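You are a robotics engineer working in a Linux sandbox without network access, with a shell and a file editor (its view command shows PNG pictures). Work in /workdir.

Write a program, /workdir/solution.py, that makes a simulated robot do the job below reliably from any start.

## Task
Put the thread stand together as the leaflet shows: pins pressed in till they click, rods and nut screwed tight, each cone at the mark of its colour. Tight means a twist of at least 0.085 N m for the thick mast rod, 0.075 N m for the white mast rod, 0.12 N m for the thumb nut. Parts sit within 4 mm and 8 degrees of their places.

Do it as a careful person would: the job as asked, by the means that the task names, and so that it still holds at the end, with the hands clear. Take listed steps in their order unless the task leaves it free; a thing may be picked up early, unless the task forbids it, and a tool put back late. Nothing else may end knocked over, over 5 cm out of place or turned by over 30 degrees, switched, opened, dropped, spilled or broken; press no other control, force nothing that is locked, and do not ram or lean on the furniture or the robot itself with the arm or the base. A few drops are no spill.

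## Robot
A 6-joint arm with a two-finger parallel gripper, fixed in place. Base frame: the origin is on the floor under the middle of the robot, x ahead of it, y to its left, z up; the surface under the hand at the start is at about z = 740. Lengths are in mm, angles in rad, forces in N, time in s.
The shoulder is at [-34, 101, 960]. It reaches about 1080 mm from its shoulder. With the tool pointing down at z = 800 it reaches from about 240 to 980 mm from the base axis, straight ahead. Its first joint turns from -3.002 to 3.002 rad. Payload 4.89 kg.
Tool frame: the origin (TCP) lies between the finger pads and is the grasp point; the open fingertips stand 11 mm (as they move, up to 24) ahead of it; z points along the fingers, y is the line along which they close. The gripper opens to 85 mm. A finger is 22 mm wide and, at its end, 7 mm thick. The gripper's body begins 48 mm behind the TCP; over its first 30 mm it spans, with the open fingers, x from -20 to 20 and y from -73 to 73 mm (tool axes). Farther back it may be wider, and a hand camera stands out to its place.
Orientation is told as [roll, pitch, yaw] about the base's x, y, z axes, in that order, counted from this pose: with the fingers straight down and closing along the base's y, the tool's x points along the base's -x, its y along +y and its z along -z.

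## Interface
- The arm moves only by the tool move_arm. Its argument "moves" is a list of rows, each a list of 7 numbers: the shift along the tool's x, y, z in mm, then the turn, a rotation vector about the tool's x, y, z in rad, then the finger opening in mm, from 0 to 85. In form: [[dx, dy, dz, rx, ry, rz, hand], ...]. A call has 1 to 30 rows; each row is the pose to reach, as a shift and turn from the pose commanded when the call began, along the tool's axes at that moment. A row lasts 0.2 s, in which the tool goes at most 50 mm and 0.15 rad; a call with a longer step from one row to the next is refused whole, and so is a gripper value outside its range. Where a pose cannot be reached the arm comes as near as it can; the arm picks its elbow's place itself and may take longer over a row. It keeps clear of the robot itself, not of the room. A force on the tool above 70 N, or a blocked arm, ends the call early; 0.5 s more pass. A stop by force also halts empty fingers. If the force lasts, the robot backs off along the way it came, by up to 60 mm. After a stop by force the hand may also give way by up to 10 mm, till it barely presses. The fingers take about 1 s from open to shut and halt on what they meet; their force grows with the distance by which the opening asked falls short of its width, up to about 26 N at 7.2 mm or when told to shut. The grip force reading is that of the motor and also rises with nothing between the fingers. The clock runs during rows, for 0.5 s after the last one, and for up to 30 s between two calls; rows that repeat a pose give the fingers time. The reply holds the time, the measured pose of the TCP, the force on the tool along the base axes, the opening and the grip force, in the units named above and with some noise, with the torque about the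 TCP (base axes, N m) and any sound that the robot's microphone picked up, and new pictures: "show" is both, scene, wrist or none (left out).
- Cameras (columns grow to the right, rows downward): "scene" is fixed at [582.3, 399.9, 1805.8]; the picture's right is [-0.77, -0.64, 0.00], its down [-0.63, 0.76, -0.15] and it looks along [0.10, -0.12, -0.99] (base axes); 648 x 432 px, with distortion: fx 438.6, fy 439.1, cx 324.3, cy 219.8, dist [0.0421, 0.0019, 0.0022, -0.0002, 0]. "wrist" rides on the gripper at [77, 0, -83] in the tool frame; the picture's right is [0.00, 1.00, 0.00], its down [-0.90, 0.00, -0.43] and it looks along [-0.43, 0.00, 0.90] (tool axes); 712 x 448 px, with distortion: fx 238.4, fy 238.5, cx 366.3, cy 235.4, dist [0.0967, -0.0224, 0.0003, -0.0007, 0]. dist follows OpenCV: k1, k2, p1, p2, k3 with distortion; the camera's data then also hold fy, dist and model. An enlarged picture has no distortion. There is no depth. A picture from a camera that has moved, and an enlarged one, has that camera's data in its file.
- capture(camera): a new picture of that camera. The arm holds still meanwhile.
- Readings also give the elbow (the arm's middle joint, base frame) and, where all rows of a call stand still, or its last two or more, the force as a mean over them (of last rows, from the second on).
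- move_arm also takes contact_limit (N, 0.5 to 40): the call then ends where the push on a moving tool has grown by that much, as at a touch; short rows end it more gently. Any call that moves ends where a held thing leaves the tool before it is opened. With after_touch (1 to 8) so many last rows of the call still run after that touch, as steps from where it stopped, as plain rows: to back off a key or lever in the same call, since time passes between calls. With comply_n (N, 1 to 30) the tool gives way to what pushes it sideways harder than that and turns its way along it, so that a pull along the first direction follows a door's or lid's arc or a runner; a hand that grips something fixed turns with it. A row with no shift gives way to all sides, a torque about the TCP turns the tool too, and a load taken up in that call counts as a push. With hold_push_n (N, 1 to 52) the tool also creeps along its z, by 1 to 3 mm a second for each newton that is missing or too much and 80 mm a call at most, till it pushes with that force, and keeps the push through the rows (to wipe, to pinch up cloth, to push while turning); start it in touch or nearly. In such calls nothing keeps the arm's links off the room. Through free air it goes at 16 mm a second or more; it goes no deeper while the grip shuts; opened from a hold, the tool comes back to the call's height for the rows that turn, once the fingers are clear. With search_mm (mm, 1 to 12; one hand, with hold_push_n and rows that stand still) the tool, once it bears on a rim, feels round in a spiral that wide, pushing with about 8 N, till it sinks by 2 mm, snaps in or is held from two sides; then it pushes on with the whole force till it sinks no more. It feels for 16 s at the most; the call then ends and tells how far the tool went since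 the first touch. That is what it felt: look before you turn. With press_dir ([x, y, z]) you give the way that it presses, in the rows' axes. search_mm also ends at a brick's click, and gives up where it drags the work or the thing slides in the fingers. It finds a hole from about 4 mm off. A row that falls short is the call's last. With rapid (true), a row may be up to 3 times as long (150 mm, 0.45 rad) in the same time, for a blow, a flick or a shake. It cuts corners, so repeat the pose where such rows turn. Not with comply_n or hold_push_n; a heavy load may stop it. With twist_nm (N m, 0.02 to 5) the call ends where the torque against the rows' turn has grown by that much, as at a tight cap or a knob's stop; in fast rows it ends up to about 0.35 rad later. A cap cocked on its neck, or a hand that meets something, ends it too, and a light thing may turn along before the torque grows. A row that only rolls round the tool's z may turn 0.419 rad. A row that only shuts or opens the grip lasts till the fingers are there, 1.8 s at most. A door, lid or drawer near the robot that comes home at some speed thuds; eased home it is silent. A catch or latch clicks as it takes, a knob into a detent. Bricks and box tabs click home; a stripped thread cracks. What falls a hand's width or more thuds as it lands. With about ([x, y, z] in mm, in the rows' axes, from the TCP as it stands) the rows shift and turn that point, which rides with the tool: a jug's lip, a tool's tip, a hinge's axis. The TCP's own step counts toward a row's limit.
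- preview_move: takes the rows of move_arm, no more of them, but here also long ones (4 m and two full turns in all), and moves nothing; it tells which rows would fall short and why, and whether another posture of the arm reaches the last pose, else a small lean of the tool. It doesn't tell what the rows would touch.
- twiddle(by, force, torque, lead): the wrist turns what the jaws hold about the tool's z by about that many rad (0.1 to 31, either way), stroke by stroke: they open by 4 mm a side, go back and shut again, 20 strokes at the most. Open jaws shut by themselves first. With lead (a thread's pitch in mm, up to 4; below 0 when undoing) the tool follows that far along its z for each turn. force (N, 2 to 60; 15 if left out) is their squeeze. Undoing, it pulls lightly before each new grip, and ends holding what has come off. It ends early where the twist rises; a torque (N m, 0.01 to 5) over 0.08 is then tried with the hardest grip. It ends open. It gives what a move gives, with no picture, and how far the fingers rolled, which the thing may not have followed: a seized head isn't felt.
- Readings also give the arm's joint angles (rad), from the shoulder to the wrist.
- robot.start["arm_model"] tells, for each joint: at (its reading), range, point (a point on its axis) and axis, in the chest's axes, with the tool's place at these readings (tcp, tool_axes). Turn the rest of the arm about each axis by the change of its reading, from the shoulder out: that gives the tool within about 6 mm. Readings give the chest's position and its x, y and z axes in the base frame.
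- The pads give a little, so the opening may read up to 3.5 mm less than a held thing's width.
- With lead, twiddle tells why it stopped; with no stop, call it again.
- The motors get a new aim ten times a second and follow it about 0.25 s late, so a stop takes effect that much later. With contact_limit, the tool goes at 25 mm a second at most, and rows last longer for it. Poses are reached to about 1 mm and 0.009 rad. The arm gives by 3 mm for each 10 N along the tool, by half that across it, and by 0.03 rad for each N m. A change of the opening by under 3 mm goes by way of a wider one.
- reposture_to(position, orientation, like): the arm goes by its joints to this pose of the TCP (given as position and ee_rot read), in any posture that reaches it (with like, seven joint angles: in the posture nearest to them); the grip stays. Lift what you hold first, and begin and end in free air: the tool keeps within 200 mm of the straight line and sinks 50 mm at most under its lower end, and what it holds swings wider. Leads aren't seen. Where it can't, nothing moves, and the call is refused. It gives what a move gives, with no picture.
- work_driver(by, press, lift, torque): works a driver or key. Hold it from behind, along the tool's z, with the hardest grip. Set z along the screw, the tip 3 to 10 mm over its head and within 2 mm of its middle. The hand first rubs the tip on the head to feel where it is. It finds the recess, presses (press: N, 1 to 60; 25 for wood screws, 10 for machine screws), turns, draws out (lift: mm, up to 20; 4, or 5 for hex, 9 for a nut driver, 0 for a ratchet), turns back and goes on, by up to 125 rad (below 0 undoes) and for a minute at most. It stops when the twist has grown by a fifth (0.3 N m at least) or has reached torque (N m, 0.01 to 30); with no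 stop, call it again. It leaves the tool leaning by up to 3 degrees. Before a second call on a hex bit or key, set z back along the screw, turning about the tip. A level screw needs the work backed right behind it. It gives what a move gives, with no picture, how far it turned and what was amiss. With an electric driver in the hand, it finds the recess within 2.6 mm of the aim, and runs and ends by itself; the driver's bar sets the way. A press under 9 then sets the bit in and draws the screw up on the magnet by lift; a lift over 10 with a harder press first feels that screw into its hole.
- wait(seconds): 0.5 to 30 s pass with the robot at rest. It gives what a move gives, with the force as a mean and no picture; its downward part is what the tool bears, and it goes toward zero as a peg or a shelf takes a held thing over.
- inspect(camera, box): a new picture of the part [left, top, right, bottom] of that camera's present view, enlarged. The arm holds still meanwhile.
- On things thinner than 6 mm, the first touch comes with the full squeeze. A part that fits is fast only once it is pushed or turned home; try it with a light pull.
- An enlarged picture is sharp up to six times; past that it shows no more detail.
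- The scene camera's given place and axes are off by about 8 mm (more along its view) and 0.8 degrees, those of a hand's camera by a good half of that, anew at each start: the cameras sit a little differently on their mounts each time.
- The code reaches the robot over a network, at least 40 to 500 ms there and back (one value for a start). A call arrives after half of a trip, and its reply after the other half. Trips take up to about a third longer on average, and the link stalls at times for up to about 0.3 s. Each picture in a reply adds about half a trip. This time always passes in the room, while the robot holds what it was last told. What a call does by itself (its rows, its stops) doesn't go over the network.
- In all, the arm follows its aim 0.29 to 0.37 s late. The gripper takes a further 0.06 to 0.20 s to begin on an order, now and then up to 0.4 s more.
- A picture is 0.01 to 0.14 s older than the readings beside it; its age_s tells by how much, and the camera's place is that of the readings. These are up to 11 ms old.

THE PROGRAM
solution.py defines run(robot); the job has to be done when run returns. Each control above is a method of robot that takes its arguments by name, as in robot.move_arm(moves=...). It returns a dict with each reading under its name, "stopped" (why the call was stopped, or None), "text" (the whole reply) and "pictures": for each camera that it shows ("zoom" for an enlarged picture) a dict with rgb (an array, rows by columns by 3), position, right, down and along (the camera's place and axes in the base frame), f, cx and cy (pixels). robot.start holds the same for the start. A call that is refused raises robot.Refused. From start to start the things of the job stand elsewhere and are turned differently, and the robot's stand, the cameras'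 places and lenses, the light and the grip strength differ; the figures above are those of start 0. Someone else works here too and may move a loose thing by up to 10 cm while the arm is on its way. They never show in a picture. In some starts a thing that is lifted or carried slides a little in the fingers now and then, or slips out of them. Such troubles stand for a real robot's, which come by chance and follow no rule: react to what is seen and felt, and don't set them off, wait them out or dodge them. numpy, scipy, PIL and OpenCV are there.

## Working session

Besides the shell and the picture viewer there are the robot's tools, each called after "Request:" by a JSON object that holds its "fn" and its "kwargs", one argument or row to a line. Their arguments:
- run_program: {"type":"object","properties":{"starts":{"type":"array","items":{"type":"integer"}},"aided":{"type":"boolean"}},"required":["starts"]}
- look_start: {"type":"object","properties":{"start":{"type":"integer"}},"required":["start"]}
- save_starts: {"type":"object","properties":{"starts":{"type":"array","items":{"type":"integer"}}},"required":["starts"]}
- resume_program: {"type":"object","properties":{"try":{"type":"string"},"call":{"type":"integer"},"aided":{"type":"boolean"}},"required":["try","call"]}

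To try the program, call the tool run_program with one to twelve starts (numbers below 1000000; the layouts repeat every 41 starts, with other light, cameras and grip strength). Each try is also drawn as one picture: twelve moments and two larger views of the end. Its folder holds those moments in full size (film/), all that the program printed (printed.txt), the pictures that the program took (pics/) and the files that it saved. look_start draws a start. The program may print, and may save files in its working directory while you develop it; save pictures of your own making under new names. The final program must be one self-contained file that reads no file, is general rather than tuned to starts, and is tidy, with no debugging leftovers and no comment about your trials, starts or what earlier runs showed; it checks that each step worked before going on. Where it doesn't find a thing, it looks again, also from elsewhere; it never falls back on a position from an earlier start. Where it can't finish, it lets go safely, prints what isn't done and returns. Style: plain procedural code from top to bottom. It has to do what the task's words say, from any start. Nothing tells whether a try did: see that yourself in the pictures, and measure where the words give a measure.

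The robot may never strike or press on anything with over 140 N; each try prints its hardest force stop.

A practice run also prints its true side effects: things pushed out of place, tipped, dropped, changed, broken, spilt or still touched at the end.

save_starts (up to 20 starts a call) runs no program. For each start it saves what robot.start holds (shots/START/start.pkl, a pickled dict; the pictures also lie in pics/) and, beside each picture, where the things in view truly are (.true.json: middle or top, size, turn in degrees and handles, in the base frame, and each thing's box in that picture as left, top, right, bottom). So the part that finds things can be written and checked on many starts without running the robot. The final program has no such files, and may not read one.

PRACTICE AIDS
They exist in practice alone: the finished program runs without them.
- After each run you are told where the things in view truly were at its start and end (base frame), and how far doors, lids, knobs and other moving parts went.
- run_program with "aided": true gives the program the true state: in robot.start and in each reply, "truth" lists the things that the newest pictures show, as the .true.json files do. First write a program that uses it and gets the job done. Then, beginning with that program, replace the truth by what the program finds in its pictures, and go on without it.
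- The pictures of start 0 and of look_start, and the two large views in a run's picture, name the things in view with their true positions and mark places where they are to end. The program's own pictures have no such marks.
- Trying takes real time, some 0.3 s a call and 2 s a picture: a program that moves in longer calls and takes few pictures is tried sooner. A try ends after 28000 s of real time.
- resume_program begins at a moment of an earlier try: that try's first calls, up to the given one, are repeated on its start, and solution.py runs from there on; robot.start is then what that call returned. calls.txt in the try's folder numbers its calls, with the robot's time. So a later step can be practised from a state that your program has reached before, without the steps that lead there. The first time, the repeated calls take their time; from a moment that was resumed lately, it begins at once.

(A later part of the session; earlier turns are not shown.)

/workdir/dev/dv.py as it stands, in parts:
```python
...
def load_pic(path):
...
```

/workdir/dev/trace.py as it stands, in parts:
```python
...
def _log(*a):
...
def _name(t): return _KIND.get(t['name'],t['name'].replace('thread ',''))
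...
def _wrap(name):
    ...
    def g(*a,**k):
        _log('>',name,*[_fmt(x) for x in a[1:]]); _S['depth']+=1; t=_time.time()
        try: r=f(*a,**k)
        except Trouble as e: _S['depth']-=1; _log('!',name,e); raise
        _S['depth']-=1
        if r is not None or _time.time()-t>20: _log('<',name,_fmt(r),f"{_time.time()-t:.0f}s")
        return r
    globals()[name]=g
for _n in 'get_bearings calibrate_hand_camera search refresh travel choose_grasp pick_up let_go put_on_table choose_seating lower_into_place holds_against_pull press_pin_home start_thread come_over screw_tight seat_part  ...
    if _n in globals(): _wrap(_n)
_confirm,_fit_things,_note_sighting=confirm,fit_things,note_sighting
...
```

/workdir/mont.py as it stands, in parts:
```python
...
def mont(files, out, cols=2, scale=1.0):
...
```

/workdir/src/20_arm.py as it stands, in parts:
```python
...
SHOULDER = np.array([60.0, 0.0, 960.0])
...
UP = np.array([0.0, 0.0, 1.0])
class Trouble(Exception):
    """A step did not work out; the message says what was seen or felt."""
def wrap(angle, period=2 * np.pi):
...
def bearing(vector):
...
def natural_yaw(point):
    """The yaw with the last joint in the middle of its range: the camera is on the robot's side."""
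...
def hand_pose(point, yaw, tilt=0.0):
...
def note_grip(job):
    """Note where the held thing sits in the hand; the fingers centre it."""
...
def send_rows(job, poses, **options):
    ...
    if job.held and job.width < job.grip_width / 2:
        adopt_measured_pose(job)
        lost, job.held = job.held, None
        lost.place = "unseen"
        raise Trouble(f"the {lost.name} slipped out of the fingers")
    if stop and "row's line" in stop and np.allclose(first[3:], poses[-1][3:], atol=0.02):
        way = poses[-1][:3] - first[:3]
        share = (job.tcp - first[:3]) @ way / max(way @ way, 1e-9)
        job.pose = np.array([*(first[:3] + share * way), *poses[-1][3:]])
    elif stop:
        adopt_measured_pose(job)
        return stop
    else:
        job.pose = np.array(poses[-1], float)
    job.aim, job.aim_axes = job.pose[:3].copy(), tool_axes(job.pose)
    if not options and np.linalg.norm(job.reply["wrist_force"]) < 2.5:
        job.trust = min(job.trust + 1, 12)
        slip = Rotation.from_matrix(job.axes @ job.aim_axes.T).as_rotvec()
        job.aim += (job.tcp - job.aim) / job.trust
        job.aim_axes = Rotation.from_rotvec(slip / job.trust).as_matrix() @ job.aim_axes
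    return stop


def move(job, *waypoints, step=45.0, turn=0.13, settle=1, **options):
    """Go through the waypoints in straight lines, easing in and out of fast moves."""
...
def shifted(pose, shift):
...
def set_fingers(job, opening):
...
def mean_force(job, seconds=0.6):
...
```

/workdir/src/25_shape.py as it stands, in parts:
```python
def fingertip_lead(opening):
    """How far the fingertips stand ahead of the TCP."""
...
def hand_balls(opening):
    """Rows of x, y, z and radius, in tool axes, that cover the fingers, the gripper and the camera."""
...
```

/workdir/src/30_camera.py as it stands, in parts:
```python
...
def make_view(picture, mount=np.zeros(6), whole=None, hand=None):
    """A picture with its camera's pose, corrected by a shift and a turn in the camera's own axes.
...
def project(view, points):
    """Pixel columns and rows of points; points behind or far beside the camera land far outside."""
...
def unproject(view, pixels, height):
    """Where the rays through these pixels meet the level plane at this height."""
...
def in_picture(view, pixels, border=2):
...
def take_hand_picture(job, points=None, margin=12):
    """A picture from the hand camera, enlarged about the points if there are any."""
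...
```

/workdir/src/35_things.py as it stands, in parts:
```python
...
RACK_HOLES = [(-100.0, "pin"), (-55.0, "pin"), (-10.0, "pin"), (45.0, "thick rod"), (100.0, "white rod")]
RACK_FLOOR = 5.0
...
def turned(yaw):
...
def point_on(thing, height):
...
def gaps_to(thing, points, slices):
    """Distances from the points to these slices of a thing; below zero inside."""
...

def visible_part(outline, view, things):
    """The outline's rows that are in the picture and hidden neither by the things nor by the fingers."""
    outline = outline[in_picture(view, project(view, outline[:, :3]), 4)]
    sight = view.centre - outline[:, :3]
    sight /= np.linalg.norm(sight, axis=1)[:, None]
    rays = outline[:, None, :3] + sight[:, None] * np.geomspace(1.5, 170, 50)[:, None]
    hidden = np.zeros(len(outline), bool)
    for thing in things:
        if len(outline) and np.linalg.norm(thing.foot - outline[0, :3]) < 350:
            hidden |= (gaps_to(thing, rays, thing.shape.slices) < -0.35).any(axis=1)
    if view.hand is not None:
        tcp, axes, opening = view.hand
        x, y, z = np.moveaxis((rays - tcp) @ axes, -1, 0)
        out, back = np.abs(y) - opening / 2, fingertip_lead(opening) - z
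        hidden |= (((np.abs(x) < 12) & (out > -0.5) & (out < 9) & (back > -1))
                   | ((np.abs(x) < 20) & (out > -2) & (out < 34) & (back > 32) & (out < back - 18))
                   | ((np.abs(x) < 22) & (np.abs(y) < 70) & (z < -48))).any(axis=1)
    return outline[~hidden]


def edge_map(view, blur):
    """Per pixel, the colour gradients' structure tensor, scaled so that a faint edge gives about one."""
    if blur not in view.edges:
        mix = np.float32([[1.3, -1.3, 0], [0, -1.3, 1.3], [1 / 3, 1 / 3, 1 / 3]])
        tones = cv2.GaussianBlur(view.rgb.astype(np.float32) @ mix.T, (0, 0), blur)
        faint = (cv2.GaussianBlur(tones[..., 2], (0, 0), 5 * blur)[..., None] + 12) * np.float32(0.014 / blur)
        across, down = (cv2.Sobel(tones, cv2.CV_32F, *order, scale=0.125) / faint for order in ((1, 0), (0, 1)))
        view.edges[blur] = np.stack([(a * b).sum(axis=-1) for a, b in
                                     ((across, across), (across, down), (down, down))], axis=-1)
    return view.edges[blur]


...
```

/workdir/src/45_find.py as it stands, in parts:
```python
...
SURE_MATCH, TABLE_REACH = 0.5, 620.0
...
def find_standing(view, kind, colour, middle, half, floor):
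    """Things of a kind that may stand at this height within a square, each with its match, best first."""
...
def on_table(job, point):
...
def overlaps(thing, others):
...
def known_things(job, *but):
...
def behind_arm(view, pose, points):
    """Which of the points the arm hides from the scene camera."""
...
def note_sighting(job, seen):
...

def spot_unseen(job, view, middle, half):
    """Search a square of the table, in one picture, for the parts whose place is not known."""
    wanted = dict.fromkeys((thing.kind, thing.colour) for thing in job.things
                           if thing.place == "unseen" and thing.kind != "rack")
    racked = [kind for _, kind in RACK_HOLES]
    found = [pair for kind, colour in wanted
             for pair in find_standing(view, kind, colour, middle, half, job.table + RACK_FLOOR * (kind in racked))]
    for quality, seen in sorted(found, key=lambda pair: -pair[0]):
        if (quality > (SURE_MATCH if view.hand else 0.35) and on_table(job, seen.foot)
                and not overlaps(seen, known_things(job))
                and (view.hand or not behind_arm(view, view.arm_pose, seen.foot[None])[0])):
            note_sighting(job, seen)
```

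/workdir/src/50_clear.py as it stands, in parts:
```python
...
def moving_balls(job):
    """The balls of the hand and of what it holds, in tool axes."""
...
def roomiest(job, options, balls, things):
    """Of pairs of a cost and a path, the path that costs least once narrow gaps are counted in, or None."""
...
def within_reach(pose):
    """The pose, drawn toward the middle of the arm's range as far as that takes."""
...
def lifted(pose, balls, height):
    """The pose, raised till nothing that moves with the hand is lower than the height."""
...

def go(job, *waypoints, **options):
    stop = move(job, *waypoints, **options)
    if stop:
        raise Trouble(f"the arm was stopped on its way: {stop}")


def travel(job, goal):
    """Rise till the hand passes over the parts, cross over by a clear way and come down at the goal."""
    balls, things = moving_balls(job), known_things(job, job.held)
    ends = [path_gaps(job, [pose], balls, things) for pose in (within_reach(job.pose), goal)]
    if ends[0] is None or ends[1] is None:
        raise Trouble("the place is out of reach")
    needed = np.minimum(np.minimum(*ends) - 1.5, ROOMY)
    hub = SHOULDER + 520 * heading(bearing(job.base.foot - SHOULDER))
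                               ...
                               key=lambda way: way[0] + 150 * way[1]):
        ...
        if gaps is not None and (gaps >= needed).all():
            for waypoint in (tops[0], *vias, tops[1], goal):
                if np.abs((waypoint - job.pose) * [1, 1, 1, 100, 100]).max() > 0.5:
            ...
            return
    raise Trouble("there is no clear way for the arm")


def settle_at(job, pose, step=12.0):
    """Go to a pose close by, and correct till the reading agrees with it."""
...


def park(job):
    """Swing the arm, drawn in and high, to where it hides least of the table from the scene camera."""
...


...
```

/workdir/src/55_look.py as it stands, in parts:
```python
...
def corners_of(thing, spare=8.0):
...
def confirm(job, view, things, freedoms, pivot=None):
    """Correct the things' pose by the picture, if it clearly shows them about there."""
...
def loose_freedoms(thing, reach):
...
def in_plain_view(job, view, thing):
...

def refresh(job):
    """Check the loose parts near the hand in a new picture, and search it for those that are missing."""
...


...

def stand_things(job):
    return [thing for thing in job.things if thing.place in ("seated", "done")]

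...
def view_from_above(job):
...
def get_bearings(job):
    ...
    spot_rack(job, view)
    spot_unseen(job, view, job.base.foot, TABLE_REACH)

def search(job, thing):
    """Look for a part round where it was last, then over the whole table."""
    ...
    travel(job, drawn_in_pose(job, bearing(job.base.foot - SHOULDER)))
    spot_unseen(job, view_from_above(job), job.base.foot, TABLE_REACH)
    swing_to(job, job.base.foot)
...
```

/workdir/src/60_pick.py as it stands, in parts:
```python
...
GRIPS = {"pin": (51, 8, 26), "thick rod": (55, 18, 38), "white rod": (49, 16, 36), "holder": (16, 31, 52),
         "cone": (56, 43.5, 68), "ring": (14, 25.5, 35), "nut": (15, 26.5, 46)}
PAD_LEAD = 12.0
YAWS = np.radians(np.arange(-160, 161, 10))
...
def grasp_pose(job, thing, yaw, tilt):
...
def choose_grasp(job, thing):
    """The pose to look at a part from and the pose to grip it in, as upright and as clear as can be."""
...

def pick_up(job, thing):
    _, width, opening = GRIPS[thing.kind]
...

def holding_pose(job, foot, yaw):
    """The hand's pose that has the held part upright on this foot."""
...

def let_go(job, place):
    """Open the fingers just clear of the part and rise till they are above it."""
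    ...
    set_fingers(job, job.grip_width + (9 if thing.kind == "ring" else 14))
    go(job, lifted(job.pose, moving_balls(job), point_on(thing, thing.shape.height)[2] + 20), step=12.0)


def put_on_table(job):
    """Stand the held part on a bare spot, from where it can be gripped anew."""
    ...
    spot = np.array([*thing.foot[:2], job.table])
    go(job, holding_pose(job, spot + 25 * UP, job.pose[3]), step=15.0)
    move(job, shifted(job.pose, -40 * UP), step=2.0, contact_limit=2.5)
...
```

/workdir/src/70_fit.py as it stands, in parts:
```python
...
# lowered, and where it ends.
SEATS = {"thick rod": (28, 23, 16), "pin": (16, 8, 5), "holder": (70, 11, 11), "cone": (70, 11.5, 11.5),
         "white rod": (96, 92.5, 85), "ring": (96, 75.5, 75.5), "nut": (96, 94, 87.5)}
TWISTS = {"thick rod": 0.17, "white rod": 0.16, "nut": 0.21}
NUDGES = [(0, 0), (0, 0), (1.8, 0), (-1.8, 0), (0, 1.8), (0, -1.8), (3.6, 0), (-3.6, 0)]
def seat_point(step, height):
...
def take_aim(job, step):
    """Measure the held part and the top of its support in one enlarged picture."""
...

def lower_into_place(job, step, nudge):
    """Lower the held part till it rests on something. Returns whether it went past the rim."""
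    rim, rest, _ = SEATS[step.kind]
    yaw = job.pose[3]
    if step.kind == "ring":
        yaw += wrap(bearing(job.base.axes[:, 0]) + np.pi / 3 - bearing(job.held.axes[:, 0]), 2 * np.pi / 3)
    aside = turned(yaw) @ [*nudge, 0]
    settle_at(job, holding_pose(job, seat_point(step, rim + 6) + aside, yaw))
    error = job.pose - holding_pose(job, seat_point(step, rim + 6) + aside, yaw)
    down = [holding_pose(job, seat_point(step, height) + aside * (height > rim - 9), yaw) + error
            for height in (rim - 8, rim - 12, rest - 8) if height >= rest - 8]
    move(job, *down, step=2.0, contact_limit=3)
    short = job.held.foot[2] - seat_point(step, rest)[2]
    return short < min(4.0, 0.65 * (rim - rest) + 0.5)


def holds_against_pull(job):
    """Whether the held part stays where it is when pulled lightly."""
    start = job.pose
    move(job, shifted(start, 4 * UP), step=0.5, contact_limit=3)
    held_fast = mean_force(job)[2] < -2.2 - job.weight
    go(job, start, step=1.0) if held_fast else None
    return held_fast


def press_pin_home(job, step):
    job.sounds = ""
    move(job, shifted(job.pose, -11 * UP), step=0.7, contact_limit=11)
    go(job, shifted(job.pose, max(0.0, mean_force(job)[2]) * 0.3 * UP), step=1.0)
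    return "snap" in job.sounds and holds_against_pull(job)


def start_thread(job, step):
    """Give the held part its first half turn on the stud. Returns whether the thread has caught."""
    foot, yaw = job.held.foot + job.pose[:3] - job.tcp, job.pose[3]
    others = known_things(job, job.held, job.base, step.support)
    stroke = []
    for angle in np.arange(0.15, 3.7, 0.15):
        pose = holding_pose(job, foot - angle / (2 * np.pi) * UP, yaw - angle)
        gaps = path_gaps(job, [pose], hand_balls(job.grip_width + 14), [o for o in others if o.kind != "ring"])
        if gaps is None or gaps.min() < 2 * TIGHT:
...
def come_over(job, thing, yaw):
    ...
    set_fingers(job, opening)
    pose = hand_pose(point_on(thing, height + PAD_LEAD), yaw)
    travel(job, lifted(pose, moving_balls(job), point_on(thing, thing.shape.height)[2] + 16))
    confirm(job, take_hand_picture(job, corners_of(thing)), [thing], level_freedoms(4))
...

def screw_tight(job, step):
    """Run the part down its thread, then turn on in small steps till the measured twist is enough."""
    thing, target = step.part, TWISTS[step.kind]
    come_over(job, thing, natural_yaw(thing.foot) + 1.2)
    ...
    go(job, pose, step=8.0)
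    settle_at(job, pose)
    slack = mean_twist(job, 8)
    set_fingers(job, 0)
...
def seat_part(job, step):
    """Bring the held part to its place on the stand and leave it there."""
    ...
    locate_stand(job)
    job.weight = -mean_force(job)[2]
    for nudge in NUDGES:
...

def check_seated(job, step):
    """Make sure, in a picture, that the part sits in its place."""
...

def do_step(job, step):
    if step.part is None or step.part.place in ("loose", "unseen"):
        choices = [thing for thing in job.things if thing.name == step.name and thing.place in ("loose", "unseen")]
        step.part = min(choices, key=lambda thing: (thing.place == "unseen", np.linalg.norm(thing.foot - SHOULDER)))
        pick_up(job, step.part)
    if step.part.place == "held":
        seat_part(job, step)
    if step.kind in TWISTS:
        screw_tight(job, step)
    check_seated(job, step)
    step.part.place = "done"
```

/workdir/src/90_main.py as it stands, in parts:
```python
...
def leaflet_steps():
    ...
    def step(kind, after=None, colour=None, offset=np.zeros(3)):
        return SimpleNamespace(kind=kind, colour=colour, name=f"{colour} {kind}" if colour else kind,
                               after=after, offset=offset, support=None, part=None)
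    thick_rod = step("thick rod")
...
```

View /workdir/tmp/a.png

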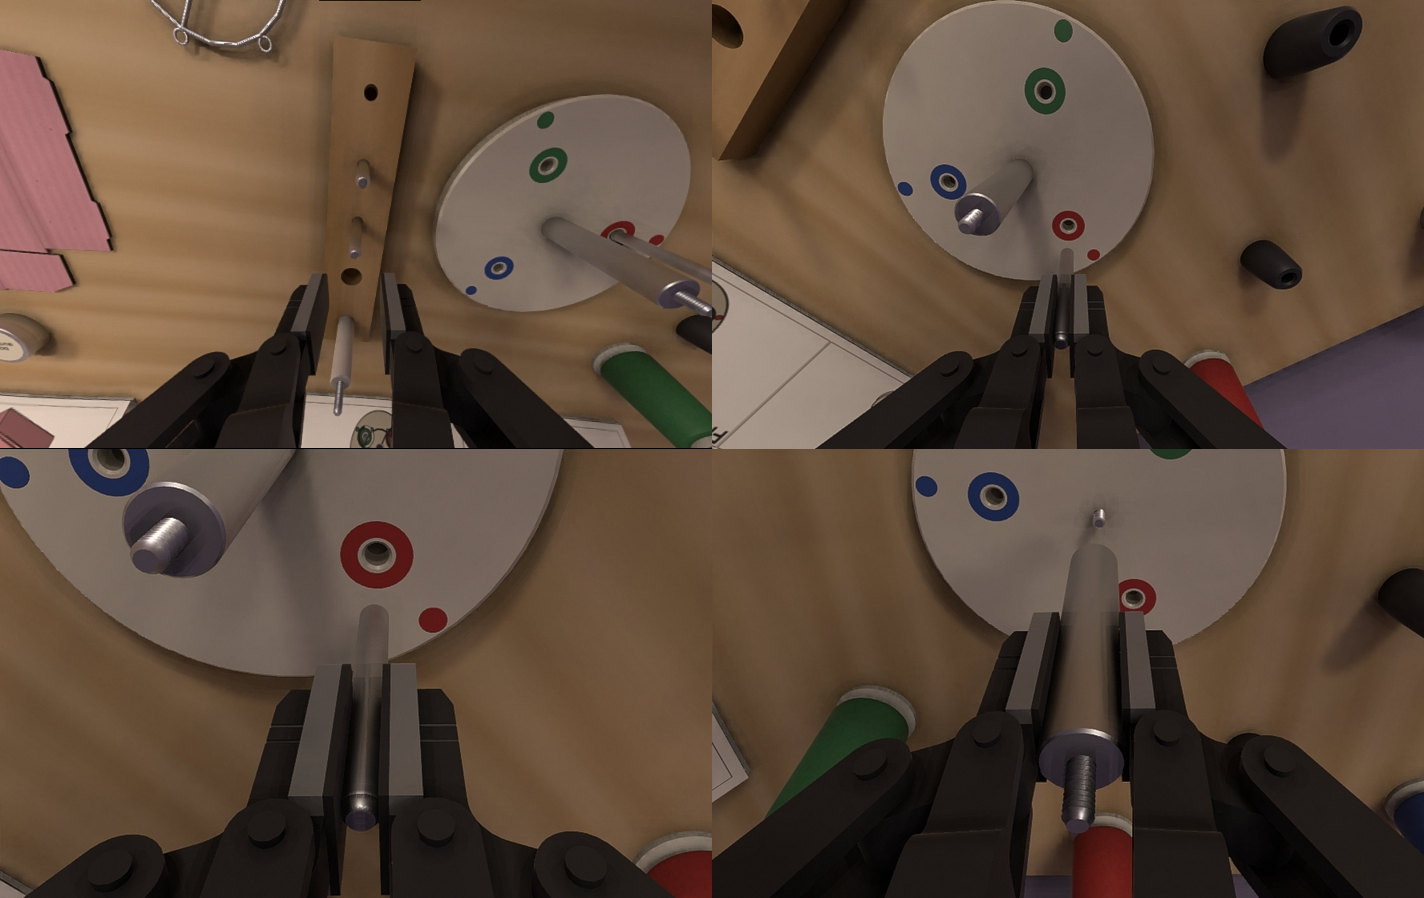

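```bash
cd /workdir && python3 - <<'E'
s=open('src/35_things.py').read()
a=s.index('def visible_part'); b=s.index('def edge_map')
s=s[:a]+'''def behind_hand(view, points):
    """Which of the points the fingers and their links hide from the hand camera."""
    tcp, axes, opening = view.hand
    sight = points - view.centre
    lengths = np.linalg.norm(sight, axis=1)[:, None]
    rays = view.centre + sight[:, None] * np.minimum(np.arange(60, 150, 1.5) / lengths, 1)[..., None]
    x, y, z = np.moveaxis((rays - tcp) @ axes, -1, 0)
    out, back = np.abs(y) - opening / 2, fingertip_lead(opening) - z
    return (((np.abs(x) < 12) & (out > -0.5) & (out < 9) & (back > -1))
            | ((np.abs(x) < 10) & (out > 0) & (out < 15) & (back > 18))
            | ((np.abs(x) < 20) & (out > np.minimum(-0.5, (44 - back) * opening / 85)) & (back > 36)
               & (out < 1.1 * back - 20) & (np.abs(y) < 74))
            | ((np.abs(x) < 22) & (np.abs(y) < 70) & (z < -52))).any(axis=1)


def visible_part(outline, view, things):
    """The outline's rows that are in the picture and hidden neither by the things nor by the hand."""
    outline = outline[in_picture(view, project(view, outline[:, :3]), 4)]
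    sight = view.centre - outline[:, :3]
    sight /= np.linalg.norm(sight, axis=1)[:, None]
    rays = outline[:, None, :3] + sight[:, None] * np.geomspace(1.5, 200, 56)[:, None]
    hidden = behind_hand(view, outline[:, :3]) if view.hand else np.zeros(len(outline), bool)
    for thing in things:
        if len(outline) and np.linalg.norm(thing.foot - outline[0, :3]) < 350:
            hidden |= (gaps_to(thing, rays, thing.shape.slices) < -0.35).any(axis=1)
    return outline[~hidden]


'''+s[b:]
open('src/35_things.py','w').write(s)
E
cat > dev/t_hand.py <<'E'
exec(open('/workdir/dev/dv.py').read())
M=pickle.load(open('tmp/mounts.pkl','rb'))
ims=[]
for f,w in [('runs/015_start0/pics/'+x,w) for x,w in zip(sys.argv[1::2],sys.argv[2::2])]:
    z=load_pic(f); v=make_view(z,M[0][:6]); w=float(w)
    A=np.stack([z['right'],z['down'],z['along']],1)@np.array([[0,1,0],[-.905,0,-.425],[-.425,0,.905]]); v.hand=(z['position']-A@[77,0,-83],A,w)
    px=np.stack(np.meshgrid(np.arange(0,712,2),np.arange(0,448,2)),-1).reshape(-1,2)
    P=unproject(v,px,600); m=behind_hand(v,P).reshape(224,356)
    im=np.clip((v.rgb[...,::-1]/255.)**0.6*280,0,255).astype(np.uint8).copy()
    cs,_=cv2.findContours(cv2.resize(m.astype(np.uint8),(712,448),interpolation=cv2.INTER_NEAREST),cv2.RETR_LIST,cv2.CHAIN_APPROX_NONE)
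    cv2.drawContours(im,cs,-1,(0,255,255),1); ims.append(im)
mont(ims,'tmp/a.png',2)
E
ls runs/015_start0/pics | grep wrist.png | tr '\n' ' '; python3 dev/t_hand.py 000_wrist.png 85.3 269_wrist.png 26.1 142_wrist.png 8.1 $(ls runs/015_start0/pics | grep wrist.png | sed -n 3p) 37.6
```

```text
000_wrist.png 015_wrist.png 030_wrist.png 128_wrist.png 142_wrist.png 269_wrist.png 
```

View /workdir/tmp/a.png

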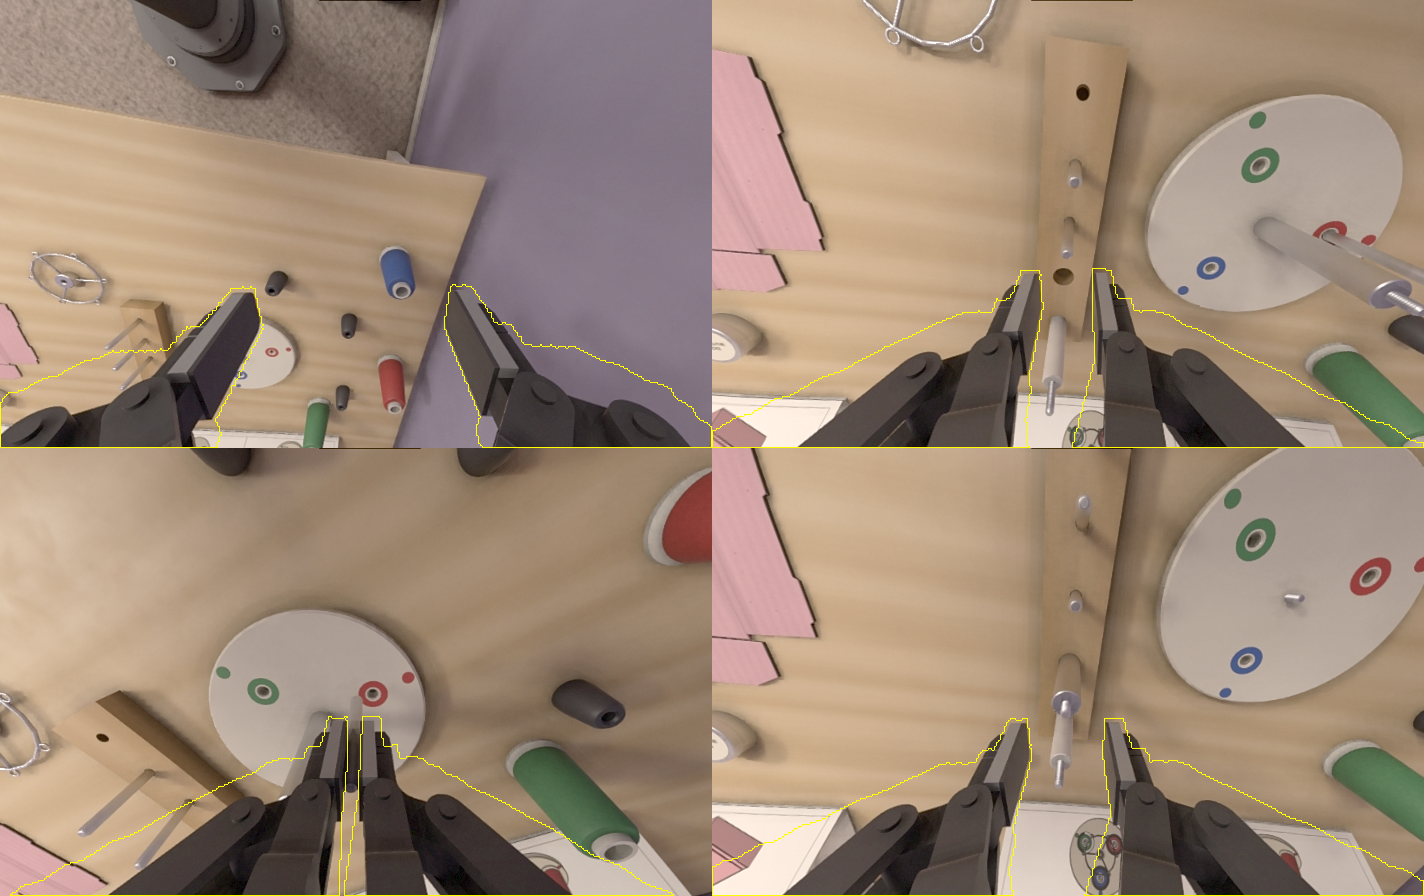

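```bash
cd /workdir && cat dev/e7.py dev/e5.py; for r in 007 009; do echo == $r; cut -c1-230 runs/${r}_start0/printed.txt | head -48; done; grep "^\[73\]" runs/015_start0/trace.txt
```

```text
def yawof(name): return [t['yaw'] for t in S['r']['truth'] if name in t['name']]
def tq(n=5):
    v=[call('wait',seconds=0.5)['ft_torque'][2] for i in range(n)]
    return round(float(np.mean(v)),3)
def curve(steps,d=0.04):
    for i in range(steps):
        r=call('move_arm',moves=[[0,0,0,0,0,d,0]]); t=tq()
        print(i,'yaw',round(np.degrees(S['r']['ee_rot'][2]),1),'T',t,yawof('thick'),yawof('white'),yawof('base'),'Fz',S['r']['mean force'][2],[l for l in r['text'].split('\n') if 'heard' in l],flush=True)
def run(robot):
    init(robot); snap()
    call('move_arm',moves=[[0,0,0,0,0,-0.4*k,28] for k in range(1,10)]); show('back')
    grip(0); print(tq(10))
    call('move_arm',moves=[[0,0,0.06*k,0,0,0.4*k,0] for k in range(1,8)]); show('fwd'); snap(); print(yawof('thick'))
    curve(32,0.05)
    grip(28); sync()
    for t in (0.12,0.15,0.2,0.3):
        r=call('twiddle',by=3,force=60,torque=t,lead=1.0); show(f'twiddle {t}'); snap(); tr('thick')
def run(robot):
    init(robot)
    goto([700,250,900],down(0.),hold=2)
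    def lg():
        print(np.round(S['cp'],2).tolist(), np.round(S['p']-S['cp'],2).tolist(), S['r']['ee_rot'], S['r']['joint angles'])
    for ax in (1,0,2):
        print('axis',ax)
        for sg in (1,-1):
            for i in range(12):
                d=np.zeros(3); d[ax]=0.3*sg
                goto(S['cp']+d); lg()
    print('descend')
    for i in range(10):
        goto(S['cp']+[0,0,-4]); lg()
    print('same')
    for i in range(3):
        goto(S['cp']); lg()
    print(robot.preview_move(moves=[[-300,0,0,0,0,0,85]])['text'])
    goto([850,250,900]); r=goto([1000,250,900],step=20); print(r['text']); r=goto(S['cp']+[-10,0,0]); print(r['text'])
    sync()
    goto([600,450,960],down(1.414),0); goto(S['cp'],down(1.414,0.9)); show('tilt')
    r=goto(S['cp']+300*np.array([np.cos(1.414),np.sin(1.414),0]),step=10,contact_limit=3); show('wall')
    goto(S['cp']-100*np.array([np.cos(1.414),np.sin(1.414),0]))
== 007
axis 1
[700.0, 250.3, 900.0] [-0.3, -0.9, -0.5] [0.0, 0.0, 0.0] [0.175, 0.557, 0.0, 1.489, 2.046, 1.571, 0.175]
[700.0, 250.6, 900.0] [0.2, -0.6, -0.6] [0.0, 0.0, 0.0] [0.176, 0.559, 0.0, 1.485, 2.044, 1.571, 0.176]
[700.0, 250.9, 900.0] [-0.3, -0.1, -0.3] [0.0, 0.0, 0.0] [0.178, 0.559, 0.0, 1.487, 2.044, 1.571, 0.176]
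[700.0, 251.2, 900.0] [-0.3, -0.4, -0.4] [0.0, 0.0, 0.0] [0.176, 0.559, 0.0, 1.487, 2.044, 1.571, 0.176]
[700.0, 251.5, 900.0] [0.3, -0.0, -0.6] [0.0, 0.0, 0.0] [0.178, 0.56, 0.0, 1.484, 2.042, 1.571, 0.178]
[700.0, 251.8, 900.0] [-0.3, 0.2, 0.8] [0.0, 0.0, 0.0] [0.18, 0.559, 0.0, 1.484, 2.042, 1.571, 0.178]
[700.0, 252.1, 900.0] [-0.2, -0.1, 0.6] [0.0, 0.0, 0.0] [0.18, 0.559, 0.0, 1.484, 2.042, 1.571, 0.178]
[700.0, 252.4, 900.0] [-0.1, -0.3, -0.7] [0.0, 0.0, 0.0] [0.18, 0.56, 0.0, 1.484, 2.044, 1.571, 0.178]
[700.0, 252.7, 900.0] [-0.1, -0.6, -0.6] [0.0, 0.0, 0.0] [0.18, 0.56, 0.0, 1.484, 2.044, 1.571, 0.178]
[700.0, 253.0, 900.0] [0.0, 0.4, -0.5] [0.0, 0.0, 0.0] [0.182, 0.562, 0.0, 1.482, 2.042, 1.571, 0.182]
[700.0, 253.3, 900.0] [0.0, 0.1, -0.5] [0.0, 0.0, 0.0] [0.182, 0.56, 0.0, 1.482, 2.042, 1.571, 0.182]
[700.0, 253.6, 900.0] [0.0, -0.2, -0.5] [0.0, 0.0, 0.0] [0.182, 0.56, 0.0, 1.482, 2.042, 1.571, 0.182]
[700.0, 253.3, 900.0] [0.0, 0.1, -0.5] [0.0, 0.0, 0.0] [0.182, 0.56, 0.0, 1.482, 2.042, 1.571, 0.182]
[700.0, 253.0, 900.0] [0.0, 0.4, -0.5] [0.0, 0.0, 0.0] [0.182, 0.56, 0.0, 1.482, 2.042, 1.571, 0.182]
[700.0, 252.7, 900.0] [0.6, -0.1, 0.3] [0.0, 0.0, 0.0] [0.18, 0.56, 0.0, 1.48, 2.04, 1.571, 0.18]
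[700.0, 252.4, 900.0] [0.7, 0.4, -0.6] [0.0, 0.0, 0.0] [0.18, 0.562, 0.0, 1.48, 2.042, 1.571, 0.18]
[700.0, 252.1, 900.0] [-0.2, 1.4, -0.6] [0.0, 0.0, 0.0] [0.182, 0.56, 0.0, 1.482, 2.042, 1.571, 0.182]
[700.0, 251.8, 900.0] [-0.5, 1.0, -0.3] [0.0, 0.0, 0.0] [0.18, 0.559, 0.0, 1.485, 2.044, 1.571, 0.18]
[700.0, 251.5, 900.0] [0.0, 0.4, -0.4] [0.0, 0.0, 0.0] [0.18, 0.56, 0.0, 1.484, 2.044, 1.571, 0.178]
[700.0, 251.2, 900.0] [0.0, 0.7, -0.4] [0.0, 0.0, 0.0] [0.18, 0.56, 0.0, 1.484, 2.044, 1.571, 0.178]
[700.0, 250.9, 900.0] [0.0, 1.0, -0.4] [0.0, 0.0, 0.0] [0.18, 0.56, 0.0, 1.484, 2.044, 1.571, 0.178]
[700.0, 250.6, 900.0] [-0.3, -0.1, -0.4] [0.0, 0.0, 0.0] [0.176, 0.559, 0.0, 1.487, 2.044, 1.571, 0.176]
[700.0, 250.3, 900.0] [-0.3, 0.2, -0.5] [0.0, 0.0, 0.0] [0.176, 0.559, 0.0, 1.487, 2.044, 1.571, 0.176]
[700.0, 250.0, 900.0] [0.5, -0.4, -0.3] [0.0, 0.0, 0.0] [0.176, 0.559, 0.0, 1.485, 2.044, 1.571, 0.175]
axis 0
[700.3, 250.0, 900.0] [0.2, -0.4, -0.3] [0.0, 0.0, 0.0] [0.176, 0.559, 0.0, 1.485, 2.044, 1.571, 0.175]
[700.6, 250.0, 900.0] [-0.1, -0.3, -0.3] [0.0, 0.0, 0.0] [0.176, 0.559, 0.0, 1.485, 2.044, 1.571, 0.175]
[700.9, 250.0, 900.0] [-0.4, -0.3, -0.3] [0.0, 0.0, 0.0] [0.176, 0.559, 0.0, 1.485, 2.044, 1.571, 0.175]
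[701.2, 250.0, 900.0] [-0.7, -0.4, -0.3] [0.0, 0.0, 0.0] [0.176, 0.559, 0.0, 1.485, 2.044, 1.571, 0.175]
[701.5, 250.0, 900.0] [-0.4, 0.5, -0.4] [0.0, 0.0, 0.0] [0.176, 0.56, 0.0, 1.482, 2.042, 1.571, 0.176]
[701.8, 250.0, 900.0] [-0.8, 0.5, -0.3] [0.0, 0.0, 0.0] [0.176, 0.56, 0.0, 1.482, 2.042, 1.571, 0.176]
[702.1, 250.0, 900.0] [0.6, 0.5, -0.4] [0.0, 0.0, 0.0] [0.176, 0.564, 0.0, 1.477, 2.04, 1.571, 0.176]
[702.4, 250.0, 900.0] [0.3, 0.5, -0.3] [0.0, 0.0, 0.0] [0.176, 0.564, 0.0, 1.477, 2.04, 1.571, 0.176]
[702.7, 250.0, 900.0] [0.0, 0.5, -0.3] [0.0, 0.0, 0.0] [0.176, 0.564, 0.0, 1.477, 2.04, 1.571, 0.176]
[703.0, 250.0, 900.0] [-0.3, 0.5, -0.3] [0.0, 0.0, 0.0] [0.176, 0.564, 0.0, 1.477, 2.04, 1.571, 0.176]
[703.3, 250.0, 900.0] [0.5, 0.0, 0.6] [0.0, 0.0, 0.0] [0.175, 0.565, 0.0, 1.471, 2.037, 1.571, 0.175]
[703.6, 250.0, 900.0] [0.2, 0.0, 0.6] [0.0, 0.0, 0.0] [0.175, 0.565, 0.0, 1.471, 2.037, 1.571, 0.175]
[703.3, 250.0, 900.0] [0.4, 0.0, 0.6] [0.0, 0.0, 0.0] [0.175, 0.565, 0.0, 1.471, 2.037, 1.571, 0.175]
[703.0, 250.0, 900.0] [-0.4, 0.1, -0.3] [0.0, 0.0, 0.0] [0.176, 0.564, 0.0, 1.478, 2.04, 1.571, 0.176]
[702.7, 250.0, 900.0] [-0.2, 0.0, -0.4] [0.0, 0.0, 0.0] [0.176, 0.564, 0.0, 1.478, 2.04, 1.571, 0.176]
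[702.4, 250.0, 900.0] [0.1, 0.0, -0.4] [0.0, 0.0, 0.0] [0.176, 0.564, 0.0, 1.478, 2.04, 1.571, 0.176]
[702.1, 250.0, 900.0] [0.4, 0.0, -0.4] [0.0, 0.0, 0.0] [0.176, 0.564, 0.0, 1.478, 2.04, 1.571, 0.176]
[701.8, 250.0, 900.0] [0.7, 0.0, -0.4] [0.0, 0.0, 0.0] [0.176, 0.564, 0.0, 1.478, 2.04, 1.571, 0.176]
[701.5, 250.0, 900.0] [0.4, -0.4, -0.4] [0.0, 0.0, 0.0] [0.175, 0.562, 0.0, 1.48, 2.042, 1.571, 0.175]
[701.2, 250.0, 900.0] [0.7, -0.3, -0.5] [0.0, 0.0, 0.0] [0.175, 0.562, 0.0, 1.48, 2.042, 1.571, 0.175]
[700.9, 250.0, 900.0] [1.0, -0.3, -0.5] [0.0, 0.0, 0.0] [0.175, 0.562, 0.0, 1.48, 2.042, 1.571, 0.175]
[700.6, 250.0, 900.0] [-0.1, 0.0, -0.4] [0.0, 0.0, 0.0] [0.176, 0.559, 0.0, 1.485, 2.044, 1.571, 0.175]
== 009
[2] back: t=155.7 p=[720.6, 265.6, 824.3] e=[-0.003, 0.0, 1.154] F=[0.5, -0.5, -0.3] T=[0.0, -0.02, -0.02] w=27.7 g=0.0 stop=None []
-0.009
[14] fwd: t=171.7 p=[721.2, 266.5, 823.9] e=[0.002, -0.007, -1.653] F=[2.6, 2.7, 0.0] T=[-0.01, 0.03, 0.03] w=17.9 g=26.0 stop=None []
[-29.0]
0 yaw -97.9 T 0.006 [-32.0] [-99.0] [-109.0] Fz -0.06 []
1 yaw -100.5 T 0.004 [-35.0] [-99.0] [-109.0] Fz -0.14 []
2 yaw -103.4 T 0.018 [-38.0] [-99.0] [-109.0] Fz -0.09 []
3 yaw -106.5 T -0.002 [-41.0] [-99.0] [-109.0] Fz 0.2 []
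4 yaw -109.4 T -0.024 [-43.0] [-99.0] [-109.0] Fz -0.04 []
5 yaw -111.9 T -0.014 [-46.0] [-99.0] [-109.0] Fz -0.27 []
6 yaw -114.8 T 0.004 [-48.0] [-99.0] [-109.0] Fz -0.16 []
7 yaw -117.6 T -0.016 [-51.0] [-99.0] [-109.0] Fz 0.27 []
8 yaw -120.5 T 0.014 [-54.0] [-99.0] [-109.0] Fz 0.21 []
9 yaw -123.7 T -0.026 [-57.0] [-99.0] [-109.0] Fz 0.09 []
10 yaw -126.3 T 0.002 [-59.0] [-99.0] [-109.0] Fz -0.11 []
11 yaw -129.2 T 0.018 [-62.0] [-99.0] [-109.0] Fz -0.01 []
12 yaw -131.9 T -0.012 [-64.0] [-99.0] [-109.0] Fz -0.1 []
13 yaw -135.1 T 0.024 [-68.0] [-99.0] [-109.0] Fz 0.06 []
14 yaw -137.7 T -0.012 [-69.0] [-99.0] [-109.0] Fz -0.1 []
15 yaw -140.9 T 0.034 [-70.0] [-99.0] [-109.0] Fz -0.18 []
16 yaw -143.1 T -0.022 [-71.0] [-99.0] [-109.0] Fz 0.16 []
17 yaw -145.7 T 0.052 [-73.0] [-99.0] [-109.0] Fz -0.19 []
18 yaw -148.7 T 0.078 [-75.0] [-99.0] [-109.0] Fz -0.06 []
19 yaw -151.9 T 0.034 [-78.0] [-99.0] [-109.0] Fz 0.26 []
20 yaw -154.4 T 0.05 [-80.0] [-99.0] [-109.0] Fz 0.07 []
21 yaw -157.4 T 0.088 [-83.0] [-99.0] [-109.0] Fz 0.14 []
22 yaw -160.1 T 0.128 [-85.0] [-99.0] [-109.0] Fz 0.19 []
23 yaw -162.9 T 0.102 [-87.0] [-99.0] [-110.0] Fz -0.2 []
24 yaw -163.8 T 0.116 [-88.0] [-99.0] [-110.0] Fz 0.25 []
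25 yaw -164.3 T 0.036 [-88.0] [-99.0] [-110.0] Fz -0.02 []
26 yaw -164.3 T 0.018 [-88.0] [-99.0] [-110.0] Fz -0.2 []
27 yaw -164.7 T 0.028 [-88.0] [-99.0] [-110.0] Fz -0.26 []
28 yaw -164.7 T 0.034 [-88.0] [-99.0] [-110.0] Fz -0.26 []
29 yaw -164.9 T 0.046 [-89.0] [-99.0] [-110.0] Fz 0.08 []
30 yaw -165.0 T 0.004 [-89.0] [-99.0] [-110.0] Fz 0.25 []
31 yaw -165.4 T 0.044 [-89.0] [-99.0] [-110.0] Fz -0.05 []
[209] twiddle 0.12: t=419.2 p=[721.8, 258.4, 824.3] e=[0.002, -0.002, 0.223] F=[-0.8, -0.3, -0.1] T=[-0.03, 0.01, 0.01] w=26.3 g=0.1 stop=the twist at the wrist rose to the torque asked for ['mean force: [0.19, 0.1, -0.07]', 'fing
    [('thick mast rod', [722.0, 258.0, 805.0], -91.0, 0, [756.0, 853.0])]
[211] twiddle 0.15: t=432.6 p=[721.9, 258.5, 824.3] e=[0.002, -0.002, 0.202] F=[-0.5, 1.0, 0.9] T=[0.01, -0.02, -0.01] w=26.3 g=0.0 stop=the twist at the wrist rose to the torque asked for ['mean force: [-0.09, 0.05, 0.05]', 'fing
    [('thick mast rod', [722.0, 258.0, 805.0], -91.0, 0, [756.0, 853.0])]
[213] twiddle 0.2: t=445.9 p=[722.0, 258.5, 824.3] e=[0.0, -0.004, 0.169] F=[0.2, 0.1, -0.1] T=[0.02, -0.01, 0.03] w=26.3 g=0.0 stop=the twist at the wrist rose to the torque asked for ['mean force: [-0.06, 0.35, 0.16]', 'fingers 
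    [('thick mast rod', [722.0, 258.0, 805.0], -91.0, 0, [756.0, 853.0])]
[215] twiddle 0.3: t=465.3 p=[722.1, 258.6, 824.0] e=[0.002, 0.002, -0.731] F=[-0.7, 1.1, -0.1] T=[0.0, 0.02, -0.01] w=26.3 g=0.0 stop=None ['mean force: [-0.27, 0.1, -0.05]', 'fingers rolled: 3.002', 'strokes: 3']
    [('thick mast rod', [722.0, 258.0, 805.0], -91.0, 0, [756.0, 853.0])]
[73]     . twid 0 {'by': 25, 'force': 25, 'torque': 0.08, 'lead': 1.0} t=268.3 p=[722.2, 265.4, 827.6] F=[0.09, -0.2, -0.12] Tz=-0.02 w=27.7 the twist at the wrist rose to the torque asked for ['fingers rolled: 14.312', 'strokes: 7']
```

```bash
cd /workdir && python3 - <<'E'
def sub(f,a,b):
    s=open(f).read(); assert a in s,(f,a); open(f,'w').write(s.replace(a,b,1))
def cut(f,a,b,new):
    s=open(f).read(); i=s.index(a); j=s.index(b,i) if b else len(s); open(f,'w').write(s[:i]+new+s[j:])
sub('src/35_things.py','(np.abs(x) < 20) & (out > np.min','(np.abs(x) < 18) & (out > np.min')
sub('src/35_things.py','1.1 * back - 20','1.1 * back - 29')
sub('src/20_arm.py','''        job.pose = np.array([*(first[:3] + share * way), *poses[-1][3:]])
''','''        job.pose, job.trust = np.array([*(first[:3] + share * way), *poses[-1][3:]]), 3
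''')
sub('src/20_arm.py','if not options and np.linalg.norm','if not stop and np.linalg.norm')
cut('src/50_clear.py','def go(job','def travel','''def go(job, *waypoints, **options):
    stop = move(job, *waypoints, **options)
    if stop:
        raise Trouble("the hand met something on its way" if "force" in stop else f"the arm stopped: {stop}")


def go_gently(job, pose):
    """A slow move that ends at a touch, for wherever the hand is down among the things."""
    if np.abs((pose - job.pose) * [1, 1, 1, 100, 100]).max() > 1.0:
        go(job, pose, step=5.0, contact_limit=5)


''')
cut('src/50_clear.py','            for waypoint in (tops[0]','    raise Trouble("there is no clear way','''            go_gently(job, tops[0])
            for waypoint in (*vias, tops[1]):
                if np.abs((waypoint - job.pose) * [1, 1, 1, 100, 100]).max() > 1.0:
                    go(job, waypoint, step=35.0 if job.held else 45.0)
            return go_gently(job, goal)
''')
cut('src/50_clear.py','def settle_at','def park','')
cut('src/45_find.py','def spot_unseen',None,'''def likely_parts(job, view, middle, half):
    """What a picture of a square of the table may show of the parts whose place is not known, best first."""
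    wanted = dict.fromkeys((thing.kind, thing.colour) for thing in job.things
                           if thing.place == "unseen" and thing.kind != "rack")
    racked = [kind for _, kind in RACK_HOLES]
    found = [pair for kind, colour in wanted
             for pair in find_standing(view, kind, colour, middle, half, job.table + RACK_FLOOR * (kind in racked))]
    for quality, seen in sorted(found, key=lambda pair: -pair[0]):
        if (quality > 0.35 and on_table(job, seen.foot) and not overlaps(seen, known_things(job))
                and any(thing.name == seen.name and thing.place == "unseen" for thing in job.things)):
            yield seen


def spot_from_above(job, view):
    for seen in likely_parts(job, view, job.base.foot, TABLE_REACH):
        if not behind_arm(view, view.arm_pose, seen.foot[None])[0]:
            note_sighting(job, seen)


''')
cut('src/55_look.py','def refresh','def stand_things','''def shows_close_up(job, thing):
    """Whether an enlarged picture shows a loose part about where it is thought to be; corrects its place."""
    view = take_hand_picture(job, corners_of(thing))
    return all(confirm(job, view, [thing], loose_freedoms(thing, reach)) for reach in (9, 2))


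def refresh(job):
    """Check the loose parts near the hand in a new picture, and search it for those that are missing."""
    view = take_hand_picture(job)
    for thing in job.things:
        if (thing.place == "loose" and thing.kind != "rack" and np.hypot(*(thing.foot - job.tcp)[:2]) < 170
                and in_plain_view(job, view, thing) and not confirm(job, view, [thing], loose_freedoms(thing, 10))
                and not shows_close_up(job, thing)):
            thing.place = "unseen"
    for seen in likely_parts(job, view, job.tcp, 240):
        if in_plain_view(job, view, seen) and shows_close_up(job, seen):
            note_sighting(job, seen)


def pinpoint(job, thing):
    if thing.place == "unseen" or not shows_close_up(job, thing):
        thing.place = "unseen"
        raise Trouble(f"the {thing.name} is not where it was seen")


''')
sub('src/55_look.py','spot_unseen(job, view, job.base.foot, TABLE_REACH)','spot_from_above(job, view)')
sub('src/55_look.py','spot_unseen(job, view_from_above(job), job.base.foot, TABLE_REACH)','spot_from_above(job, view_from_above(job))')
cut('src/60_pick.py','def pick_up','def holding_pose','''def straddle(job, thing, grasp):
    """Come down till the open fingers are round the part."""
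    over = lifted(grasp, moving_balls(job), point_on(thing, thing.shape.height)[2] + 8)
    if move(job, over, grasp, step=5.0, contact_limit=4) and job.tcp[2] > grasp[2] + 3:
        raise Trouble(f"the fingers met something on their way to the {thing.name}")


def pick_up(job, thing):
    _, width, opening = GRIPS[thing.kind]
    if thing.place == "unseen":
        search(job, thing)
    set_fingers(job, opening)
    look, grasp = choose_grasp(job, thing)
    for _ in range(4):
        travel(job, look)
        refresh(job)
        pinpoint(job, thing)
        look, grasp = choose_grasp(job, thing)
        if np.abs((look - job.pose) * [1, 1, 1, 30, 100]).max() < 12:
            break
    near = lifted(grasp, moving_balls(job), point_on(thing, thing.shape.height)[2] + 16)
    if near[2] < job.pose[2] - 20:
        go_gently(job, near)
        pinpoint(job, thing)
    yaw = grasp[3] + (wrap(bearing(thing.axes[:, 0]) - grasp[3], np.pi / 3) if thing.kind == "ring" else 0)
    straddle(job, thing, grasp_pose(job, thing, yaw, grasp[4]))
    set_fingers(job, 0)
    if abs(job.width - width) > 4:
        set_fingers(job, opening)
        raise Trouble(f"the fingers did not shut on the {thing.name}")
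    job.held, job.grip_width, thing.place = thing, job.width, "held"
    note_grip(job)
    go_gently(job, within_reach(shifted(job.pose, 25 * UP)))


''')
cut('src/60_pick.py','def let_go','def put_on_table','''def rise_from(job, thing):
    go_gently(job, lifted(job.pose, moving_balls(job), point_on(thing, thing.shape.height)[2] + 20))


def let_go(job, place):
    """Open the fingers just clear of the part and rise till they are above it."""
    thing, job.held = job.held, None
    thing.place = place
    set_fingers(job, job.grip_width + (9 if thing.kind == "ring" else 14))
    rise_from(job, thing)


''')
sub('src/60_pick.py','go(job, holding_pose(job, spot + 25 * UP, job.pose[3]), step=15.0)','go_gently(job, holding_pose(job, spot + 15 * UP, job.pose[3]))')
f='src/70_fit.py'
sub(f,'"pin": (16, 8, 5)','"pin": (16, 13, 5)')
sub(f,'TWISTS = {"thick rod": 0.17, "white rod": 0.16, "nut": 0.21}','# The least twist that counts as tight, and the twist aimed for.\nTWISTS = {"thick rod": (0.085, 0.19), "white rod": (0.075, 0.18), "nut": (0.12, 0.25)}')
cut(f,'def lower_into_place','def start_thread','''def lower_into_place(job, step, nudge):
    """Lower the held part till it rests on something. Returns how far it has then gone past the rim."""
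    rim, rest, _ = SEATS[step.kind]
    yaw = job.pose[3]
    if step.kind == "ring":
        yaw += wrap(bearing(job.base.axes[:, 0]) + np.pi / 3 - bearing(job.held.axes[:, 0]), 2 * np.pi / 3)
    aside = turned(yaw) @ [*nudge, 0]
    if not move(job, holding_pose(job, seat_point(step, rim + 6) + aside, yaw), step=5.0, contact_limit=4):
        move(job, *(holding_pose(job, seat_point(step, height) + aside * (height > rim - 12), yaw)
                    for height in (rim - 10, rim - 16, rest - 10) if height >= rest - 10), step=2.0, contact_limit=3)
    return seat_point(step, rim)[2] - job.held.foot[2]


def holds_against_pull(job):
    """Whether the held part stays where it is when it is pulled lightly."""
    go(job, shifted(job.pose, 0.3 * mean_force(job)[2] * UP), step=1.0)
    start = job.pose
    if not move(job, shifted(start, 5 * UP), step=0.5, contact_limit=3.5):
        return False
    go(job, start, step=1.0)
    return True


def press_held_pin(job):
    """Press the pin in by the grip on it. Returns whether it clicked and holds."""
    job.sounds = ""
    for _ in range(12):
        go(job, shifted(job.pose, -1.0 * UP), step=1.0, settle=2)
        if "snap" in job.sounds or job.reply["mean force"][2] > 18:
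            break
    return "snap" in job.sounds and holds_against_pull(job)


def press_with_fingertips(job, pin):
    """Press a pin that stands in its socket till it clicks."""
    set_fingers(job, 0)
    top = point_on(pin, pin.shape.height) + fingertip_lead(0) * UP
    options = [(abs(yaw), [hand_pose(top + height * UP, natural_yaw(top) + yaw) for height in (25, -10)]) for yaw in YAWS]
    path = roomiest(job, options, hand_balls(0), known_things(job, pin))
    if path is None:
        raise Trouble("there is no room to press the pin")
    travel(job, path[0])
    job.sounds = ""
    move(job, shifted(path[1], -10 * UP), step=2.0, contact_limit=22)
    go_gently(job, path[0])
    if "snap" not in job.sounds:
        raise Trouble("the pin does not click")


''')
cut(f,'    pose = hand_pose(point_on(thing, height + PAD_LEAD), yaw)\n    settle_at','def screw_tight','''    straddle(job, thing, hand_pose(point_on(thing, height + PAD_LEAD), yaw))


''')
sub(f,'thing, target = step.part, TWISTS[step.kind]','thing, (least, target) = step.part, TWISTS[step.kind]')
sub(f,'    settle_at(job, pose)\n','')
sub(f,'''    go(job, lifted(job.pose, moving_balls(job), point_on(thing, thing.shape.height)[2] + 20), step=12.0)
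    if twist < target:''','''    rise_from(job, thing)
    if twist < least + 0.04:''')
cut(f,'    job.weight =','def check_seated','''    rim, rest, end = SEATS[step.kind]
    for tries, nudge in enumerate(NUDGES):
        take_aim(job, step)
        depth = lower_into_place(job, step, nudge)
        if step.kind == "pin":
            step.fast = abs(depth) < 8 and press_held_pin(job)
            seated = step.fast or (depth > 2 and tries > 0)
        elif step.kind in TWISTS:
            seated = depth > 0.3 * (rim - rest) and start_thread(job, step)
        else:
            seated = depth > rim - rest - 5
        if seated:
            step.part.foot = seat_point(step, end if step.fast else rest)
            step.part.axes = turned(bearing(step.part.axes[:, 0]))
            return let_go(job, "seated")
        go_gently(job, shifted(job.pose, (seat_point(step, rim + 40) - job.held.foot)[2] * UP))
    raise Trouble(f"the {step.part.name} does not go into its place")


''')
cut(f,'def do_step',None,'''def do_step(job, step):
    if step.part is None:
        choices = [thing for thing in job.things if thing.name == step.name and thing.place in ("loose", "unseen")]
        step.part = min(choices, key=lambda thing: (thing.place == "unseen", np.linalg.norm(thing.foot - SHOULDER)))
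    if step.part.place in ("loose", "unseen"):
        pick_up(job, step.part)
    if step.part.place == "held":
        seat_part(job, step)
    if not step.fast and step.kind == "pin":
        press_with_fingertips(job, step.part)
    elif not step.fast and step.kind in TWISTS:
        screw_tight(job, step)
    step.fast = True
    check_seated(job, step)
    step.part.place = "done"


''')
sub('src/90_main.py','support=None, part=None)','support=None, part=None, fast=False)')
sub('dev/trace.py','press_pin_home','press_held_pin')
sub('dev/trace.py',"        except Trouble as e: _S['depth']-=1; _log('!',name,e); raise\n","""        except Trouble as e:
            _S['depth']-=1; _log('!',name,e)
            if 'slipped out' in str(e) and not hasattr(e,'seen'):
                e.seen=1; job=a[0]; job.robot.wait(seconds=3); job.robot.capture(camera='wrist'); w=_S['truth'] or []; job.robot.capture(camera='scene')
                _log('DROP',str(e),'tcp',job.tcp,'base',job.base.foot,{(t['name'],*t['centre'],t.get('tilt')) for t in w+(_S['truth'] or []) if _name(t) in str(e)})
            raise
""")
E
./build.sh dev/trace.py
```

```text
1524 solution.py
```

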